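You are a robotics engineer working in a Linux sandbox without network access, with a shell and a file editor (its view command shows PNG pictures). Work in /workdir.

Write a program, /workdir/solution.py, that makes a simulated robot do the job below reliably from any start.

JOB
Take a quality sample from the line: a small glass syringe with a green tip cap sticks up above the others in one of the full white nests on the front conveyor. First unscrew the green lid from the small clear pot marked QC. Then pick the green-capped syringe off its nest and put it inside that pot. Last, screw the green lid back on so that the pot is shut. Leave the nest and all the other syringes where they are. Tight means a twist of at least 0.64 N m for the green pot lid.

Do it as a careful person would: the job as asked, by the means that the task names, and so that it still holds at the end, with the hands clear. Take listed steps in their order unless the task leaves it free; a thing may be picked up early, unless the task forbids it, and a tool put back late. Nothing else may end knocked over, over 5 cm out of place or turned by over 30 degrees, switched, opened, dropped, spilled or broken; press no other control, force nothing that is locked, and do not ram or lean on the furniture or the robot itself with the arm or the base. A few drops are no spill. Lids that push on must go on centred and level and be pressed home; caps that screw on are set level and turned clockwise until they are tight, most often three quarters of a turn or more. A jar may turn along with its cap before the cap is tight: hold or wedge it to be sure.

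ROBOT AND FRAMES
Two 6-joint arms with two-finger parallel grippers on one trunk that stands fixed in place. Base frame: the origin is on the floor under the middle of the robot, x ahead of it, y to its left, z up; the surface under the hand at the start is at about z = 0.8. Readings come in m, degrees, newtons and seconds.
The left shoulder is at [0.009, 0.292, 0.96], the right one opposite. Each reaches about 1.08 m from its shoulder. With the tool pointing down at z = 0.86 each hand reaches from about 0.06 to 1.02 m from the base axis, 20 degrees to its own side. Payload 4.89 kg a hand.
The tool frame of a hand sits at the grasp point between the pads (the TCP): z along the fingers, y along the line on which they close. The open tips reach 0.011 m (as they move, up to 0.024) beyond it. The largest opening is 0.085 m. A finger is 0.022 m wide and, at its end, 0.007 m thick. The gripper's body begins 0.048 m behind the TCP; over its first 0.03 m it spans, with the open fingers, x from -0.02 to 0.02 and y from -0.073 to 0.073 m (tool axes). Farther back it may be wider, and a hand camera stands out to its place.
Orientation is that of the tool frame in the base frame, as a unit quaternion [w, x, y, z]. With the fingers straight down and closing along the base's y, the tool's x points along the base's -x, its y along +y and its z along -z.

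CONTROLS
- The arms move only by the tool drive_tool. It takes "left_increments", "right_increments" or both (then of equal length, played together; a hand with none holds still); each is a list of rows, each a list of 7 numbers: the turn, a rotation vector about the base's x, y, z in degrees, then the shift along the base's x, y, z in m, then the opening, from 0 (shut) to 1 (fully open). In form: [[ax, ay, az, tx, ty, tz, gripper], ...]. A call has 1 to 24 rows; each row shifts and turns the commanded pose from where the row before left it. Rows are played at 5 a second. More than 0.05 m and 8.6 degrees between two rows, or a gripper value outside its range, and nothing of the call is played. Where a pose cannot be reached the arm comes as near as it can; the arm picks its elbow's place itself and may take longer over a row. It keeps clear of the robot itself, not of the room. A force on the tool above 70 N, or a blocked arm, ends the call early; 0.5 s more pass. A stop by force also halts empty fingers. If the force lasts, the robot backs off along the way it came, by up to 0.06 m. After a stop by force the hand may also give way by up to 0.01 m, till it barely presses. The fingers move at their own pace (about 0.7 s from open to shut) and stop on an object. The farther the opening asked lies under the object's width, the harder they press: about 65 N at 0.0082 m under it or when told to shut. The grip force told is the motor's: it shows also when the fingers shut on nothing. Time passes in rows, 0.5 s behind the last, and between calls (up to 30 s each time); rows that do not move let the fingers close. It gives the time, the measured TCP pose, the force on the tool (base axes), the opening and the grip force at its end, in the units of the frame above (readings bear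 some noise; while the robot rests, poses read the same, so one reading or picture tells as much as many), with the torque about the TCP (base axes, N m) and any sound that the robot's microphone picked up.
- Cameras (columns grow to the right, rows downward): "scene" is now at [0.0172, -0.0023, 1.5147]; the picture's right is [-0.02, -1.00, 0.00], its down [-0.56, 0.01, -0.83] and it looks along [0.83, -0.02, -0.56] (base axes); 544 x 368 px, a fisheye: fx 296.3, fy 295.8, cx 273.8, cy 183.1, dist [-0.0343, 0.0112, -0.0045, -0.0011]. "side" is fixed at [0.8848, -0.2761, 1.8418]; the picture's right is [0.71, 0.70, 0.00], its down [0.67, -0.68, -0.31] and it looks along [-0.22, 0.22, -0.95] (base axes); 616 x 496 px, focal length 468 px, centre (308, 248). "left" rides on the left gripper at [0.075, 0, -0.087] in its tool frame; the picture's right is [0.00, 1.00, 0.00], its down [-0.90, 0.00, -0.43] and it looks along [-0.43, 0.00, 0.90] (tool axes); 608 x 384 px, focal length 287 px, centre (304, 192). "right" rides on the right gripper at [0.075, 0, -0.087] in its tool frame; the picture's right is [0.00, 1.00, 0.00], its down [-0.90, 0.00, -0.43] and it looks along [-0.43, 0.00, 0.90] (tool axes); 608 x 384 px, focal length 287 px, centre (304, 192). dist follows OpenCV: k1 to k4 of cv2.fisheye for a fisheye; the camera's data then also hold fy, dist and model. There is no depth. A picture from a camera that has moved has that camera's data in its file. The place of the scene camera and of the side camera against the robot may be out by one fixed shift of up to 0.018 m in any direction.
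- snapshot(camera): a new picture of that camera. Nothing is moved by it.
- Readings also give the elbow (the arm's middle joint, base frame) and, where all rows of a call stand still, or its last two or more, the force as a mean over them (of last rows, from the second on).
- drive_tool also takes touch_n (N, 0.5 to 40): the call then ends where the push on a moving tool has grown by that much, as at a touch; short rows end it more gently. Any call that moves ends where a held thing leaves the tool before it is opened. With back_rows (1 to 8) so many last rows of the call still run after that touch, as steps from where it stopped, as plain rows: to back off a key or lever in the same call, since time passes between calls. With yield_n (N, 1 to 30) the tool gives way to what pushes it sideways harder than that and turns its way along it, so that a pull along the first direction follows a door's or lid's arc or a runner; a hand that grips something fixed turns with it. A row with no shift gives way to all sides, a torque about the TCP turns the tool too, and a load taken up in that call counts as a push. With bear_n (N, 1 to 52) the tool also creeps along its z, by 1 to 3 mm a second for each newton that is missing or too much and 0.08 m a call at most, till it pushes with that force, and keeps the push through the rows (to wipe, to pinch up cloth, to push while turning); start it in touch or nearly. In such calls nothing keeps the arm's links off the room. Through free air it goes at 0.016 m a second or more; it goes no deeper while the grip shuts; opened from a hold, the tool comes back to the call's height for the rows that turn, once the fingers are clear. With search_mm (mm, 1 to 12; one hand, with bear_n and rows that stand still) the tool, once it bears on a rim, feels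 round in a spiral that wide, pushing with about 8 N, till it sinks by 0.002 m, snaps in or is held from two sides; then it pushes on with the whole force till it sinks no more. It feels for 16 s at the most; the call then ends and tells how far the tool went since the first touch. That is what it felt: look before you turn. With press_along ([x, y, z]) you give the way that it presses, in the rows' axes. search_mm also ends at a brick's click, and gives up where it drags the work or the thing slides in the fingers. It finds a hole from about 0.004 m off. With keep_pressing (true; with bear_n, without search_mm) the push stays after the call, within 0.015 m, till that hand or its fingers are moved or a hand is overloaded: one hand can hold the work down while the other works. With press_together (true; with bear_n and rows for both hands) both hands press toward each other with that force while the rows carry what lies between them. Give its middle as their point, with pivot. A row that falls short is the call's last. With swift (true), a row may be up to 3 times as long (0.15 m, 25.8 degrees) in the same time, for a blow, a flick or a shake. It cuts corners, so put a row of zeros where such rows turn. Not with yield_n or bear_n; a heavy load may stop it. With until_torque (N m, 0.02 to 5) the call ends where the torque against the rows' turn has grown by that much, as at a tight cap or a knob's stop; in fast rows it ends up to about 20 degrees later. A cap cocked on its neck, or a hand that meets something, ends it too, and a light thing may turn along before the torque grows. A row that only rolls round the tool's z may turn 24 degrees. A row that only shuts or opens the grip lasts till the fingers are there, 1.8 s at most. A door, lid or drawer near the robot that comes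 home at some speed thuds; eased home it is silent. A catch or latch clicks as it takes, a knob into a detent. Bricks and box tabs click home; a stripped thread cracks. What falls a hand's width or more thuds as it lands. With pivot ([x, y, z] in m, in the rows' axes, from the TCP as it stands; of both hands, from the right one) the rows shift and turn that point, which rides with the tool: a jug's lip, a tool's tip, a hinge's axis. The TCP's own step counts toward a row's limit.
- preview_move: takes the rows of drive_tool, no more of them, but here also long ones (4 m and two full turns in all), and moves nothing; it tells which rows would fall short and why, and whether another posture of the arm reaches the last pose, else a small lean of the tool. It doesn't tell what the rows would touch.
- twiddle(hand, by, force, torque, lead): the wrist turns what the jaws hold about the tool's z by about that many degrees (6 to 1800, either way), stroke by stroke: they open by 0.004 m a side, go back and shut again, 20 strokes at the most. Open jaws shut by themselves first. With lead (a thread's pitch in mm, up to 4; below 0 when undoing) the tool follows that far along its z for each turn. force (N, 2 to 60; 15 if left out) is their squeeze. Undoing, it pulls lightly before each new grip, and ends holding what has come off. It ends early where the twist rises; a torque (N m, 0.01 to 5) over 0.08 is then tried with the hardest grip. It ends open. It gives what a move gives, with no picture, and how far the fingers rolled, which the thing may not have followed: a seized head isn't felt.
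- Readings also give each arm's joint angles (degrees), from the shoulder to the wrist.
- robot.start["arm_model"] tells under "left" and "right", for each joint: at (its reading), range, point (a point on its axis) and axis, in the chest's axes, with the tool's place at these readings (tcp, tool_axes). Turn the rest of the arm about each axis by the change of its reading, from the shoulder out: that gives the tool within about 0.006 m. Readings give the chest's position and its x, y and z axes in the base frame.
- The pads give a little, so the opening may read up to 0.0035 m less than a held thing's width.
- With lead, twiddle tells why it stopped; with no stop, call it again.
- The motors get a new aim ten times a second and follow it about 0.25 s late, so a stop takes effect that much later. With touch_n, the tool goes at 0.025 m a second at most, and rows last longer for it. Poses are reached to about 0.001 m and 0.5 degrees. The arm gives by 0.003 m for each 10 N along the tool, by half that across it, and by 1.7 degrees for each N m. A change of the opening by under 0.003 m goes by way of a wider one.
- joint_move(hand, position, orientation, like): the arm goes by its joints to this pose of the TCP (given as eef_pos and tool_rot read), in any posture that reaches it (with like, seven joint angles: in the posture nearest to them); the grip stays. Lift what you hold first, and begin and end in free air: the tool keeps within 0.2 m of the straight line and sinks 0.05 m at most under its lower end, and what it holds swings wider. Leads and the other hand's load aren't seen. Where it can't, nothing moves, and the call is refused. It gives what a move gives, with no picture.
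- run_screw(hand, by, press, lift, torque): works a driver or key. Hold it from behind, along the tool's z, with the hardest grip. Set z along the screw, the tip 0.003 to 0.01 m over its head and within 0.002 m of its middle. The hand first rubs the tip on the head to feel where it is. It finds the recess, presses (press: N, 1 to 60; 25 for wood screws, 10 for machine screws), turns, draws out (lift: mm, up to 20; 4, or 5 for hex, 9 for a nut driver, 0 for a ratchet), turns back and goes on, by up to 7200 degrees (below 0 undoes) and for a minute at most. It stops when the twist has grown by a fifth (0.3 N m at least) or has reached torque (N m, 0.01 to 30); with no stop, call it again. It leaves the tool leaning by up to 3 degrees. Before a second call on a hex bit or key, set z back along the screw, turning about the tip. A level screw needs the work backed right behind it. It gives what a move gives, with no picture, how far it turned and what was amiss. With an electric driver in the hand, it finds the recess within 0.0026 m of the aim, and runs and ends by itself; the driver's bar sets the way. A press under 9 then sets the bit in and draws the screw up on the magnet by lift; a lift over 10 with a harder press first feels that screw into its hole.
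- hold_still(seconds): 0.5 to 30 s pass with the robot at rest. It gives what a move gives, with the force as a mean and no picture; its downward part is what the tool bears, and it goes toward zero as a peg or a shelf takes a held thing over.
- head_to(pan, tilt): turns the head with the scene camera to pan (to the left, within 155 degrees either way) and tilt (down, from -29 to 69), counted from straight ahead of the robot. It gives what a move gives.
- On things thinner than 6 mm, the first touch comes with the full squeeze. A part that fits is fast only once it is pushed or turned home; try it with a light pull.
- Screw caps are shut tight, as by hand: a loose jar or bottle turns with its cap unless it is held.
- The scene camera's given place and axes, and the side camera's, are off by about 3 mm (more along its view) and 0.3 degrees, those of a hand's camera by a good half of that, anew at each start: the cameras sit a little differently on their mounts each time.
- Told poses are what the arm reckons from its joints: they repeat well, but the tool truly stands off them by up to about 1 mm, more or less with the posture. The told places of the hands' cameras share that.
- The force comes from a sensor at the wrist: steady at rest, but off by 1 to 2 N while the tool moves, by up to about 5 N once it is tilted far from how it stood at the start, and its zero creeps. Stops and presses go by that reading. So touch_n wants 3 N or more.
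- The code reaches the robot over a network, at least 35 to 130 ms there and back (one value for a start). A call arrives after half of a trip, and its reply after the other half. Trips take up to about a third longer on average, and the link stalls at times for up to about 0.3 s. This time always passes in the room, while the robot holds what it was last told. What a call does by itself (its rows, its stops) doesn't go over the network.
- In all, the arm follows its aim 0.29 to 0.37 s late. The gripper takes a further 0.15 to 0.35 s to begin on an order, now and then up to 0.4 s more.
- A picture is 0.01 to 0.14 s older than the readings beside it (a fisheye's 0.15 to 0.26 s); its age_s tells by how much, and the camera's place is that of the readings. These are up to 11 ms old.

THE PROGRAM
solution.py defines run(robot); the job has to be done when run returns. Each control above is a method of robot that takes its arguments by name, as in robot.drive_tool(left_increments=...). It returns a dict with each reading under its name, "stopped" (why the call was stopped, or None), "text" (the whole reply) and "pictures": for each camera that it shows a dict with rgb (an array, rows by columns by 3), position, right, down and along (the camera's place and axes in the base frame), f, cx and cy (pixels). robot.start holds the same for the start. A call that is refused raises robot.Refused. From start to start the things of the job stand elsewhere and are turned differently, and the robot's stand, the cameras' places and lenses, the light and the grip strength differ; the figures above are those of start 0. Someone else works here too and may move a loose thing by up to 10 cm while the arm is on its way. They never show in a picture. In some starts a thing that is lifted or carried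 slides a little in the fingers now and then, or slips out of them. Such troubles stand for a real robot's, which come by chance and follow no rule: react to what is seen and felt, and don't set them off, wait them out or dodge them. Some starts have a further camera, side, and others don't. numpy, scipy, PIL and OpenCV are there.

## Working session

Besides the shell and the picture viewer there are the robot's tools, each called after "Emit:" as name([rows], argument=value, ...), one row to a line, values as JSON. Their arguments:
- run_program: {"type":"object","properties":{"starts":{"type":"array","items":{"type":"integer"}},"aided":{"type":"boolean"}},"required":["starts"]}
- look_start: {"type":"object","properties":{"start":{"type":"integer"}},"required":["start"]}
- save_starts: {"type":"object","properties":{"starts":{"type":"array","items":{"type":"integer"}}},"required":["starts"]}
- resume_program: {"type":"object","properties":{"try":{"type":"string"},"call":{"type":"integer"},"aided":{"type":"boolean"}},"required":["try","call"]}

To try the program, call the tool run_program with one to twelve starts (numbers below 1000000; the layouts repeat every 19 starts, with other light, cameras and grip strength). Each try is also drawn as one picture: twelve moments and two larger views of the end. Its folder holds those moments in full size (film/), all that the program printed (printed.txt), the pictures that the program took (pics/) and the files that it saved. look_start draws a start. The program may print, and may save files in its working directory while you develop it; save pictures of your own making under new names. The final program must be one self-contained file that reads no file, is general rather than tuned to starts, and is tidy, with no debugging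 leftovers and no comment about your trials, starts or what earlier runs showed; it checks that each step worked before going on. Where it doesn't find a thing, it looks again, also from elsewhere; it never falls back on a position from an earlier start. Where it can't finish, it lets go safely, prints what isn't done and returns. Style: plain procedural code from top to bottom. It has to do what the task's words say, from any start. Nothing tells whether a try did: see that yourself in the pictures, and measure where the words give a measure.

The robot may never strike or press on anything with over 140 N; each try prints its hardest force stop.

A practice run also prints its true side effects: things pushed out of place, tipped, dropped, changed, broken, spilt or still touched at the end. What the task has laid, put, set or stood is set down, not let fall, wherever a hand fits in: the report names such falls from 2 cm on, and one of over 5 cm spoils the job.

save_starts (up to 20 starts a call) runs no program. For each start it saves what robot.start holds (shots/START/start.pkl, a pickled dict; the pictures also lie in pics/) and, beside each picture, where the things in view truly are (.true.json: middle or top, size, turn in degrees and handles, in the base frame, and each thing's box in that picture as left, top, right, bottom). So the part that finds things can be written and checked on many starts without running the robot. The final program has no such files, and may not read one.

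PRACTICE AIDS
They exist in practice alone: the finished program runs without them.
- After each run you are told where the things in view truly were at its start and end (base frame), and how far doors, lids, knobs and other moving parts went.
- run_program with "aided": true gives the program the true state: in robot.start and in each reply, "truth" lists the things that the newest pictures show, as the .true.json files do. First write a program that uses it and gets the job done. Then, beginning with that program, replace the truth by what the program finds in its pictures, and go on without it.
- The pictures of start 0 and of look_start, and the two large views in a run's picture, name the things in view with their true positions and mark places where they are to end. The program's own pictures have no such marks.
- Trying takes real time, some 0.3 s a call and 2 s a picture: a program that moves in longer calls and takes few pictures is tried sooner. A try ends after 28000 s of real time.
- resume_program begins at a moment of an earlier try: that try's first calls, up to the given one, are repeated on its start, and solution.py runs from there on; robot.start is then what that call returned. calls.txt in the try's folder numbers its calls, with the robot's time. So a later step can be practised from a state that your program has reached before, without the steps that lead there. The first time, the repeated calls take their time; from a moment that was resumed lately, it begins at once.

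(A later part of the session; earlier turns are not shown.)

```bash
cd /workdir && for s in 2 3 4 5 6 7 8 9 10 11 12 13; do echo "== $s"; grep -E "stopped|shift|sound|thud|click" runs/010_start$s/log.txt | cut -c1-110; done
```

```text
== 2
21 t28.4 drive r [0.5883, 0.0037, 0.9104] y127.6 l-0.0 F[0.4, 0.1, 1.1] Tz0.0 w0.0152 g0.0 ['stopped in row 17
   <<< gauge_pot = None shift [0.0013 0.0001 0.0009]
53 t87.5 drive r [0.5885, 0.0029, 0.8994] y172.8 l-0.3 F[1.1, 0.2, -1.5] Tz-0.01 w0.0503 g72.1 ['stopped in ro
61 t111.5 drive r [0.5989, -0.1679, 0.8211] y90.2 l0.1 F[0.3, 0.2, 1.2] Tz0.0 w0.0503 g72.3 ['stopped in row 1
84 t144.2 drive r [0.5916, -0.0023, 0.9022] y128.1 l15.4 F[0.5, -0.5, 0.6] Tz0.0 w0.0163 g74.4 ['stopped in ro
100 t167.7 drive r [0.5875, 0.0028, 0.8974] y172.2 l0.2 F[-0.1, 0.0, 0.7] Tz0.0 w0.0503 g72.7 ['stopped in row
116 t207.1 drive r [0.5882, 0.0031, 0.895] y102.0 l0.0 F[0.6, 0.5, -0.2] Tz-0.46 w0.0503 g73.0 ['stopped in ro
== 3
21 t31.2 drive r [0.5919, -0.1072, 0.9107] y120.7 l0.2 F[0.5, -0.5, 1.1] Tz0.0 w0.0147 g0.0 ['stopped in row 2
   <<< gauge_pot = None shift [0.0012 0.0011 0.0034]
53 t93.5 drive r [0.5899, -0.1083, 0.8988] y165.4 l-0.9 F[0.1, -1.0, -1.2] Tz-0.05 w0.0509 g69.7 ['stopped in 
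61 t118.9 drive r [0.6009, -0.2774, 0.8218] y90.0 l-0.9 F[0.7, -1.5, 0.6] Tz0.0 w0.0499 g70.0 ['stopped in row
84 t153.6 drive r [0.5929, -0.1123, 0.9027] y120.6 l14.9 F[0.3, -1.2, 1.1] Tz-0.01 w0.016 g72.0 ['stopped in r
100 t177.1 drive r [0.5906, -0.1081, 0.9063] y165.4 l0.1 F[0.9, -2.1, 0.4] Tz0.0 w0.0499 g70.1 ['stopped in ro
116 t217.2 drive r [0.5901, -0.1087, 0.8961] y94.6 l-0.0 F[-0.3, -1.5, 0.7] Tz-0.52 w0.0499 g69.2 ['stopped in
== 4
21 t28.2 drive r [0.5434, -0.0324, 0.9108] y122.5 l-0.3 F[0.4, 0.0, 1.5] Tz0.02 w0.0148 g0.2 ['stopped in row 
   <<< gauge_pot = None shift [ 0.0008  0.0013 -0.0019]
51 t85.1 drive r [0.5416, -0.0345, 0.8986] y167.4 l-0.2 F[-0.7, -0.1, -1.1] Tz-0.05 w0.0509 g75.1 ['stopped in
59 t109.1 drive r [0.5526, -0.2016, 0.8215] y90.2 l-0.5 F[-0.1, 0.3, 0.8] Tz0.0 w0.0502 g76.3 ['stopped in row
82 t141.6 drive r [0.5445, -0.0391, 0.9026] y122.4 l15.1 F[0.4, -0.2, 0.3] Tz0.01 w0.016 g77.5 ['stopped in ro
99 t166.0 drive r [0.5415, -0.0341, 0.8974] y167.8 l-0.1 F[-0.1, -0.2, 1.3] Tz0.01 w0.0502 g75.4 ['stopped in 
115 t203.6 drive r [0.5419, -0.0342, 0.8956] y97.3 l-0.0 F[0.5, 0.6, 0.2] Tz-0.51 w0.0502 g74.6 ['stopped in r
== 5
21 t28.7 drive r [0.5919, -0.0607, 0.9107] y123.5 l-0.1 F[-0.2, 0.4, 0.8] Tz0.0 w0.0152 g0.1 ['stopped in row 
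   <<< gauge_pot = None shift [ 0.001   0.0013 -0.0034]
51 t85.6 drive r [0.5912, -0.0619, 0.899] y168.5 l0.5 F[-0.2, 0.6, -1.7] Tz0.0 w0.0508 g57.9 ['stopped in row 
59 t108.9 drive r [0.6044, -0.2308, 0.8228] y90.2 l0.2 F[-0.4, 0.1, -0.1] Tz0.01 w0.05 g57.5 ['stopped in row 
82 t140.3 drive r [0.5945, -0.0663, 0.9024] y123.6 l15.1 F[-0.2, 0.9, 0.4] Tz0.02 w0.016 g58.8 ['stopped in ro
98 t162.4 drive r [0.5914, -0.0613, 0.9023] y168.2 l-0.0 F[0.2, 0.4, 0.5] Tz0.0 w0.05 g56.7 ['stopped in row 2
114 t200.0 drive r [0.591, -0.0619, 0.8955] y98.3 l0.2 F[-0.6, 0.7, 0.6] Tz-0.49 w0.05 g57.9 ['stopped in row 
== 6
21 t27.4 drive r [0.4977, 0.0483, 0.9107] y126.0 l-0.1 F[-0.5, -0.2, 0.4] Tz-0.01 w0.0147 g0.0 ['stopped in ro
   <<< gauge_pot = None shift [0.0005 0.0006 0.0003]
54 t85.0 drive r [0.4978, 0.0488, 0.897] y171.2 l0.5 F[0.0, -0.7, -0.1] Tz-0.02 w0.0504 g75.3 ['stopped in row
62 t107.8 drive r [0.5076, -0.1208, 0.8227] y90.2 l0.1 F[-0.6, -0.2, 0.8] Tz0.01 w0.0504 g75.6 ['stopped in ro
85 t142.4 drive r [0.501, 0.0445, 0.9025] y126.0 l15.1 F[-0.3, -0.6, -0.1] Tz0.01 w0.016 g76.8 ['stopped in ro
101 t164.7 drive r [0.4971, 0.049, 0.8971] y170.9 l-0.2 F[-0.2, -0.8, 0.4] Tz0.0 w0.0499 g75.4 ['stopped in ro
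117 t202.7 drive r [0.4979, 0.0489, 0.8952] y101.1 l-0.2 F[-0.6, 0.1, 1.6] Tz-0.41 w0.0504 g74.6 ['stopped in 
== 7
21 t30.9 drive r [0.5401, 0.0365, 0.9108] y127.5 l0.2 F[0.3, -0.3, 1.0] Tz0.01 w0.0151 g0.0 ['stopped in row 1
   <<< gauge_pot = None shift [ 0.0017 -0.0011  0.    ]
54 t94.8 drive r [0.5414, 0.0348, 0.8977] y172.8 l0.3 F[0.1, 0.0, -1.1] Tz-0.05 w0.0504 g73.1 ['stopped in row
62 t119.7 drive r [0.5513, -0.1335, 0.8213] y90.2 l0.1 F[-0.3, -0.5, 0.9] Tz0.03 w0.05 g70.9 ['stopped in row 
85 t153.5 drive r [0.5439, 0.0311, 0.9025] y128.1 l15.1 F[-0.2, -0.4, 1.6] Tz0.01 w0.016 g75.4 ['stopped in ro
102 t181.8 drive r [0.5415, 0.0348, 0.8922] y172.5 l-0.0 F[-0.2, -1.1, 1.8] Tz0.01 w0.05 g72.4 ['stopped in ro
118 t223.6 drive r [0.5413, 0.0349, 0.8945] y101.4 l-1.1 F[0.4, -0.1, 0.0] Tz-0.53 w0.05 g74.3 ['stopped in ro
== 8
21 t28.3 drive r [0.5406, 0.07, 0.9106] y129.1 l-0.2 F[0.1, -0.2, 0.6] Tz-0.01 w0.0148 g0.1 ['stopped in row 1
   <<< gauge_pot = None shift [-0.0004 -0.0013 -0.0002]
49 t83.8 drive r [0.5419, 0.0708, 0.8982] y174.4 l-0.3 F[0.0, -0.6, -1.0] Tz-0.05 w0.0504 g64.8 ['stopped in r
57 t108.2 drive r [0.5504, -0.0979, 0.8222] y90.2 l-0.4 F[0.4, -0.1, 0.7] Tz-0.01 w0.0504 g64.6 ['stopped in r
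80 t142.1 drive r [0.5456, 0.0672, 0.9022] y129.2 l15.1 F[1.0, -0.8, 0.3] Tz0.0 w0.0158 g65.5 ['stopped in row
97 t167.4 drive r [0.5416, 0.0712, 0.8971] y174.4 l-0.1 F[0.9, -1.0, 0.6] Tz0.0 w0.0504 g64.9 ['stopped in row
113 t206.6 drive r [0.5419, 0.0713, 0.8941] y103.6 l-0.1 F[0.7, 0.1, 0.0] Tz-0.52 w0.0504 g65.0 ['stopped in r
== 9
21 t29.2 drive r [0.5905, 0.0344, 0.9108] y129.7 l0.1 F[-0.1, -0.3, 1.3] Tz-0.02 w0.0157 g0.1 ['stopped in row
   <<< gauge_pot = None shift [0.0009 0.0026 0.0012]
57 t93.1 drive r [0.5906, 0.0333, 0.8995] y174.6 l-0.0 F[-0.1, 0.4, -1.6] Tz-0.03 w0.0505 g57.7 ['stopped in r
65 t117.5 drive r [0.5984, -0.1354, 0.8215] y90.2 l-0.0 F[0.0, 0.4, 0.7] Tz-0.02 w0.0505 g58.8 ['stopped in ro
88 t152.9 drive r [0.5942, 0.0292, 0.9025] y129.9 l15.1 F[0.2, -0.1, 0.5] Tz0.0 w0.0159 g59.5 ['stopped in row
104 t177.3 drive r [0.5904, 0.0334, 0.8977] y174.8 l0.1 F[-0.7, -0.3, 0.2] Tz-0.03 w0.0505 g58.0 ['stopped in 
120 t216.0 drive r [0.5903, 0.0327, 0.8962] y104.1 l0.1 F[0.5, 0.9, -0.2] Tz-0.52 w0.0505 g58.1 ['stopped in r
== 10
21 t28.3 drive r [0.4847, -0.001, 0.9109] y121.1 l0.1 F[-1.0, -0.1, 1.6] Tz0.0 w0.0151 g0.0 ['stopped in row 1
   <<< gauge_pot = None shift [0.0008 0.0002 0.001 ]
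54 t87.3 drive r [0.4844, -0.001, 0.8994] y166.2 l0.5 F[-1.1, -0.2, -0.2] Tz-0.02 w0.0508 g59.8 ['stopped in r
62 t110.4 drive r [0.5048, -0.1724, 0.823] y89.9 l0.6 F[-0.8, -0.7, 1.3] Tz0.02 w0.05 g59.1 ['stopped in row 1
85 t144.3 drive r [0.4872, -0.0055, 0.9027] y120.8 l14.9 F[0.6, 0.0, 1.4] Tz0.05 w0.0163 g60.4 ['stopped in ro
101 t165.7 drive r [0.4848, -0.0019, 0.9066] y166.0 l-0.2 F[-0.6, 0.2, 1.7] Tz0.02 w0.05 g59.1 ['stopped in ro
117 t206.2 drive r [0.4843, -0.0009, 0.8945] y95.6 l0.2 F[-0.5, 0.2, 1.1] Tz-0.47 w0.0503 g59.6 ['stopped in r
== 11
21 t27.9 drive r [0.5401, 0.0823, 0.9103] y130.1 l0.3 F[-0.1, 0.3, 1.8] Tz0.0 w0.0147 g0.0 ['stopped in row 19
   <<< gauge_pot = None shift [-0.003  -0.0002  0.002 ]
57 t91.8 drive r [0.5408, 0.0836, 0.8979] y175.2 l0.2 F[-0.7, -0.1, -0.4] Tz-0.03 w0.0501 g75.1 ['stopped in r
65 t115.3 drive r [0.5486, -0.0867, 0.8222] y90.4 l-0.2 F[-0.1, -0.7, 2.1] Tz0.0 w0.0501 g71.6 ['stopped in ro
88 t146.8 drive r [0.5438, 0.0805, 0.9023] y130.3 l15.2 F[-0.2, -0.2, 1.7] Tz-0.04 w0.0165 g76.7 ['stopped in 
104 t170.1 drive r [0.5403, 0.0835, 0.8974] y175.2 l-0.1 F[0.0, -1.0, 1.6] Tz-0.02 w0.0501 g74.7 ['stopped in 
120 t207.4 drive r [0.5406, 0.0835, 0.8943] y104.2 l0.1 F[1.1, 1.1, -0.1] Tz-0.53 w0.0501 g75.0 ['stopped in r
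== 12
21 t29.5 drive r [0.5912, 0.0786, 0.9105] y133.2 l-0.2 F[-0.7, -0.5, 1.0] Tz0.02 w0.0144 g0.0 ['stopped in row
   <<< gauge_pot = None shift [-0.0012  0.0011 -0.0024]
47 t82.6 drive r [0.5897, 0.0797, 0.898] y178.1 l-0.1 F[-0.4, 0.1, -0.3] Tz-0.02 w0.0504 g71.5 ['stopped in ro
55 t106.5 drive r [0.6011, -0.0913, 0.8218] y89.7 l0.1 F[-0.2, -0.2, 0.8] Tz0.03 w0.0507 g71.6 ['stopped in ro
78 t138.8 drive r [0.5937, 0.0759, 0.9022] y133.3 l14.9 F[-1.3, -0.5, 1.6] Tz-0.01 w0.0159 g73.5 ['stopped in 
94 t161.8 drive r [0.59, 0.0807, 0.9056] y178.3 l0.1 F[-0.4, -0.4, 0.6] Tz0.0 w0.0507 g72.1 ['stopped in row 1
110 t199.5 drive r [0.5895, 0.0796, 0.8955] y107.8 l1.0 F[0.0, 0.4, -1.1] Tz-0.48 w0.0507 g71.8 ['stopped in r
== 13
21 t28.0 drive r [0.6395, 0.0116, 0.911] y129.7 l0.1 F[0.2, -0.8, 1.4] Tz0.0 w0.0147 g0.0 ['stopped in row 16 
   <<< gauge_pot = None shift [-0.0015 -0.0009  0.0026]
49 t81.7 drive r [0.6389, 0.0135, 0.8989] y174.3 l0.1 F[-0.8, -0.9, 0.6] Tz-0.02 w0.05 g59.1 ['stopped in row 
57 t106.1 drive r [0.6489, -0.159, 0.8218] y90.2 l0.2 F[-0.1, -0.2, 1.5] Tz0.0 w0.0508 g58.9 ['stopped in row 
80 t138.9 drive r [0.6426, 0.0094, 0.9025] y129.4 l14.7 F[0.0, -1.0, 1.2] Tz-0.01 w0.016 g59.4 ['stopped in ro
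96 t160.9 drive r [0.639, 0.0126, 0.9061] y174.3 l-0.0 F[0.2, -0.7, 0.1] Tz0.02 w0.0508 g59.1 ['stopped in row
112 t197.7 drive r [0.6389, 0.0137, 0.8965] y104.5 l0.2 F[-0.3, -0.1, 0.3] Tz-0.47 w0.0504 g59.4 ['stopped in 
```

```bash
cd /workdir && for s in 5 7 10; do echo "== $s"; sed -n '/>>> pick_lid/,/>>> screw_shut/p' runs/010_start$s/log.txt | cut -c1-130; done; sed -n '/>>> hold_pot/,/>>> gauge/p' runs/010_start7/log.txt | cut -c1-130
```

```text
== 5
>>> pick_lid [{'top': [0.5911, -0.0621, 0.8864], 'yaw': 123.471, 'shut': [0.5934, -0.0606, 0.885], 'bench': 0.7999}, [0.6034, -0.2
87 t146.3 drive r [0.6035, -0.2304, 1.0156] y89.9 l-0.1 F[-0.3, 1.0, -0.2] Tz0.01 w0.0853 g0.1 
88 snap right
      TRUE green capped syringe ([0.593, -0.063, 0.83], 32.0, 43)
   <<< find_lid = [0.6049, -0.2308, 0.8134]
89 t148.1 drive r [0.6055, -0.2307, 0.8551] y90.1 l-0.3 F[-0.3, 0.6, 0.3] Tz0.0 w0.0853 g0.1 
90 snap right
      TRUE green capped syringe ([0.593, -0.062, 0.83], 32.0, 43)
   <<< find_lid = [0.6043, -0.2298, 0.8129]
91 t149.7 drive r [0.6041, -0.23, 0.8447] y90.1 l-0.2 F[-0.1, 0.2, 0.2] Tz0.0 w0.0665 g0.1 
92 t150.9 drive r [0.604, -0.2289, 0.8237] y90.0 l-0.2 F[0.0, 0.4, 0.0] Tz0.01 w0.0665 g0.2 
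93 t152.8 drive r [0.6038, -0.2299, 0.8237] y90.0 l-0.2 F[-0.2, 0.4, -0.1] Tz0.01 w0.05 g57.0 
94 snap right
      TRUE green capped syringe ([0.593, -0.063, 0.83], 32.0, 43)
      TRUE green pot lid ([0.604, -0.231, 0.808], -169.0, 0)
   <<< pick_lid = None
>>> seat_lid [{'top': [0.5911, -0.0621, 0.8864], 'yaw': 123.471, 'shut': [0.5934, -0.0606, 0.885], 'bench': 0.7999}]
95 t154.5 drive r [0.6041, -0.23, 0.92] y90.0 l-0.2 F[-0.4, 0.3, -0.4] Tz-0.01 w0.05 g57.2 
96 t157.6 drive r [0.5913, -0.0608, 0.9201] y168.3 l-0.1 F[0.0, 0.2, 0.0] Tz0.0 w0.05 g57.3 
97 snap right
      TRUE green capped syringe ([0.593, -0.062, 0.83], 32.0, 43)
      TRUE green pot lid ([0.592, -0.061, 0.908], -90.0, 0)
98 t162.4 drive r [0.5914, -0.0613, 0.9023] y168.2 l-0.0 F[0.2, 0.4, 0.5] Tz0.0 w0.05 g56.7 ['stopped in row 21 (right hand): the 
99 t164.1 drive r [0.5913, -0.0613, 0.9023] y168.2 l-0.1 F[-0.4, 0.4, -0.3] Tz0.0 w0.0668 g0.0 
100 snap left
      TRUE green capped syringe ([0.593, -0.063, 0.83], 32.0, 43)
      TRUE green pot lid ([0.592, -0.062, 0.882], -90.0, 0)
   <<< seat_lid = None
>>> screw_shut [{'top': [0.5911, -0.0621, 0.8864], 'yaw': 123.471, 'shut': [0.5934, -0.0606, 0.885], 'bench': 0.7999}]
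== 7
>>> pick_lid [{'top': [0.5413, 0.0349, 0.8865], 'yaw': 127.6962, 'shut': [0.5411, 0.0363, 0.8841], 'bench': 0.8}, [0.5511, -0.1337
90 t161.3 drive r [0.5512, -0.1336, 1.0149] y90.0 l0.2 F[0.2, -0.5, -0.1] Tz-0.03 w0.0853 g0.0 
91 snap right
   <<< find_lid = [0.5516, -0.1338, 0.8141]
92 t163.3 drive r [0.5513, -0.1334, 0.8549] y90.0 l0.0 F[0.2, -0.6, -0.5] Tz0.02 w0.0853 g0.0 
93 snap right
   <<< find_lid = [0.5512, -0.1326, 0.8132]
94 t165.3 drive r [0.5514, -0.1321, 0.8455] y90.0 l0.2 F[0.0, -0.7, 0.1] Tz0.01 w0.0664 g0.0 
95 t166.8 drive r [0.5514, -0.1332, 0.8234] y90.1 l-0.0 F[0.6, -0.4, -0.1] Tz0.01 w0.0664 g0.0 
96 t168.8 drive r [0.5513, -0.1331, 0.8236] y90.1 l0.2 F[0.5, -0.8, -0.1] Tz0.02 w0.05 g73.4 
97 snap right
   <<< pick_lid = None
>>> seat_lid [{'top': [0.5413, 0.0349, 0.8865], 'yaw': 127.6962, 'shut': [0.5411, 0.0363, 0.8841], 'bench': 0.8}]
98 t170.8 drive r [0.5511, -0.1333, 0.92] y90.0 l-0.6 F[-0.2, -0.6, -0.8] Tz-0.02 w0.05 g73.8 
99 t174.0 drive r [0.5418, 0.0348, 0.92] y172.4 l-0.2 F[-0.1, -0.7, -0.5] Tz0.02 w0.05 g72.1 
100 snap right
      TRUE quality sample pot ([0.541, 0.035, 0.842], -91.0, 0)
      TRUE green pot lid ([0.542, 0.035, 0.91], -86.0, 0)
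101 t179.8 drive r [0.542, 0.035, 0.8963] y172.5 l-0.2 F[0.0, -0.4, 0.0] Tz0.01 w0.05 g72.3 
102 t181.8 drive r [0.5415, 0.0348, 0.8922] y172.5 l-0.0 F[-0.2, -1.1, 1.8] Tz0.01 w0.05 g72.4 ['stopped in row 5 (right hand): th
103 t183.6 drive r [0.5414, 0.0348, 0.8923] y172.5 l-0.0 F[0.2, -0.5, -0.5] Tz0.0 w0.0664 g0.1 
104 snap left
      TRUE green pot lid ([0.541, 0.035, 0.882], -86.0, 0)
   <<< seat_lid = None
>>> screw_shut [{'top': [0.5413, 0.0349, 0.8865], 'yaw': 127.6962, 'shut': [0.5411, 0.0363, 0.8841], 'bench': 0.8}]
== 10
>>> pick_lid [{'top': [0.4846, -0.0012, 0.8866], 'yaw': 121.1072, 'shut': [0.4844, -0.0025, 0.8833], 'bench': 0.8001}, [0.5044, -0
90 t150.3 drive r [0.5045, -0.1722, 1.0149] y90.2 l-0.2 F[-0.5, -0.8, 0.9] Tz0.01 w0.0852 g0.1 
91 snap right
   <<< find_lid = [0.5051, -0.1724, 0.8124]
92 t152.1 drive r [0.505, -0.172, 0.8554] y90.2 l-0.2 F[-0.6, -0.6, 0.4] Tz0.02 w0.0852 g0.0 
93 snap right
      TRUE quality sample pot ([0.485, -0.001, 0.842], -90.0, 0)
   <<< find_lid = [0.5045, -0.1712, 0.8124]
94 t153.8 drive r [0.5045, -0.1713, 0.8452] y90.2 l-0.2 F[-0.4, -0.1, 1.2] Tz0.03 w0.0665 g0.0 
95 t155.1 drive r [0.5047, -0.1712, 0.8235] y90.2 l-0.2 F[-0.4, 0.8, 0.2] Tz0.01 w0.0665 g0.0 
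96 t157.0 drive r [0.5046, -0.1712, 0.8235] y90.2 l-0.2 F[-0.4, 0.6, 0.2] Tz0.01 w0.05 g59.4 
97 snap right
      TRUE quality sample pot ([0.484, -0.001, 0.842], -90.0, 0)
      TRUE green pot lid ([0.504, -0.172, 0.808], -167.0, 0)
   <<< pick_lid = None
>>> seat_lid [{'top': [0.4846, -0.0012, 0.8866], 'yaw': 121.1072, 'shut': [0.4844, -0.0025, 0.8833], 'bench': 0.8001}]
98 t158.7 drive r [0.5044, -0.1711, 0.9201] y90.2 l-0.2 F[-0.6, -0.4, 0.5] Tz-0.01 w0.05 g59.7 
99 t161.6 drive r [0.4842, -0.0019, 0.9199] y166.0 l-0.1 F[-0.6, 0.2, -0.1] Tz0.02 w0.05 g59.1 
100 snap right
      TRUE green pot lid ([0.486, -0.002, 0.904], -91.0, 0)
101 t165.7 drive r [0.4848, -0.0019, 0.9066] y166.0 l-0.2 F[-0.6, 0.2, 1.7] Tz0.02 w0.05 g59.1 ['stopped in row 17 (right hand): t
102 t167.6 drive r [0.4848, -0.0019, 0.9066] y166.0 l-0.2 F[-0.9, -0.3, 1.1] Tz0.02 w0.0656 g0.0 
103 snap left
      TRUE green pot lid ([0.486, -0.004, 0.886], -93.0, 16)
   <<< seat_lid = None
>>> screw_shut [{'top': [0.4846, -0.0012, 0.8866], 'yaw': 121.1072, 'shut': [0.4844, -0.0025, 0.8833], 'bench': 0.8001}]
>>> hold_pot []
>>> find_pot []
2 t3.0 head_ r [0.5502, -0.3306, 1.14] y-0.1 l-0.0 F[-0.2, 0.0, 0.5] Tz-0.02 w0.0853 g0.1 
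3 snap scene
      TRUE quality sample pot ([0.54, 0.035, 0.841], -90.0, 0)
      TRUE green capped syringe ([0.876, -0.035, 0.948], -90.0, 0)
      TRUE green pot lid ([0.54, 0.035, 0.879], -90.0, 0)
      TRUE reject pot ([0.665, -0.095, 0.841], -90.0, 0)
      TRUE steel tray ([0.672, 0.105, 0.809], -88.0, 0)
   <<< find_lid = [0.5512, 0.0458, 0.888]
   <<< find_pot = [0.5512, 0.0458, 0.8865]
4 t6.7 joint l [0.4477, 0.1806, 1.0163] y127.7 l-70.2 F[-2.1, 0.6, 0.8] Tz0.19 w0.0853 g0.1 
5 t8.5 drive l [0.459, 0.1643, 0.9264] y127.7 l-70.3 F[-2.1, 0.7, 0.4] Tz0.18 w0.0853 g0.1 
6 snap left
   <<< find_lid = [0.5422, 0.0346, 0.8831]
7 t10.5 drive l [0.4807, 0.1138, 0.8432] y127.6 l-70.2 F[-2.0, 1.1, 0.3] Tz0.15 w0.0853 g0.1 
8 snap left
   <<< find_lid = [0.5416, 0.0349, 0.884]
9 t12.1 drive l [0.5052, 0.0821, 0.8368] y127.7 l-70.2 F[-1.8, 1.2, 0.2] Tz0.11 w0.0853 g0.0 
10 snap left
   <<< find_lid = [0.5411, 0.0357, 0.884]
11 t13.7 drive l [0.5363, 0.041, 0.8368] y127.8 l-70.2 F[-1.9, 1.0, 0.7] Tz0.13 w0.0853 g0.0 
12 snap left
   <<< find_lid = [0.5405, 0.0359, 0.884]
13 t16.2 drive l [0.5363, 0.0411, 0.8369] y127.7 l-70.2 F[-2.3, 0.9, 0.9] Tz0.17 w0.0592 g73.0 
14 snap left
      TRUE quality sample pot ([0.541, 0.035, 0.842], -90.0, 0)
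      TRUE green pot lid ([0.541, 0.035, 0.879], -90.0, 0)
   <<< find_lid = [0.5411, 0.0363, 0.8841]
   <<< hold_pot = {'top': [0.5411, 0.0363, 0.8841], 'yaw': 127.6962, 'shut': [0.5411, 0.0363, 0.8841]}
>>> free_spot [{'top': [0.5411, 0.0363, 0.8841], 'yaw': 127.6962, 'shut': [0.5411, 0.0363, 0.8841]}]
15 t20.0 drive r [0.5516, -0.1636, 1.0973] y90.0 l0.2 F[0.4, -0.2, 0.3] Tz-0.02 w0.0853 g0.0 
16 snap right
   <<< free_spot = [0.5511, -0.1337, 0.7976]
>>> gauge_pot [{'top': [0.5411, 0.0363, 0.8841], 'yaw': 127.6962, 'shut': [0.5411, 0.0363, 0.8841]}]
```

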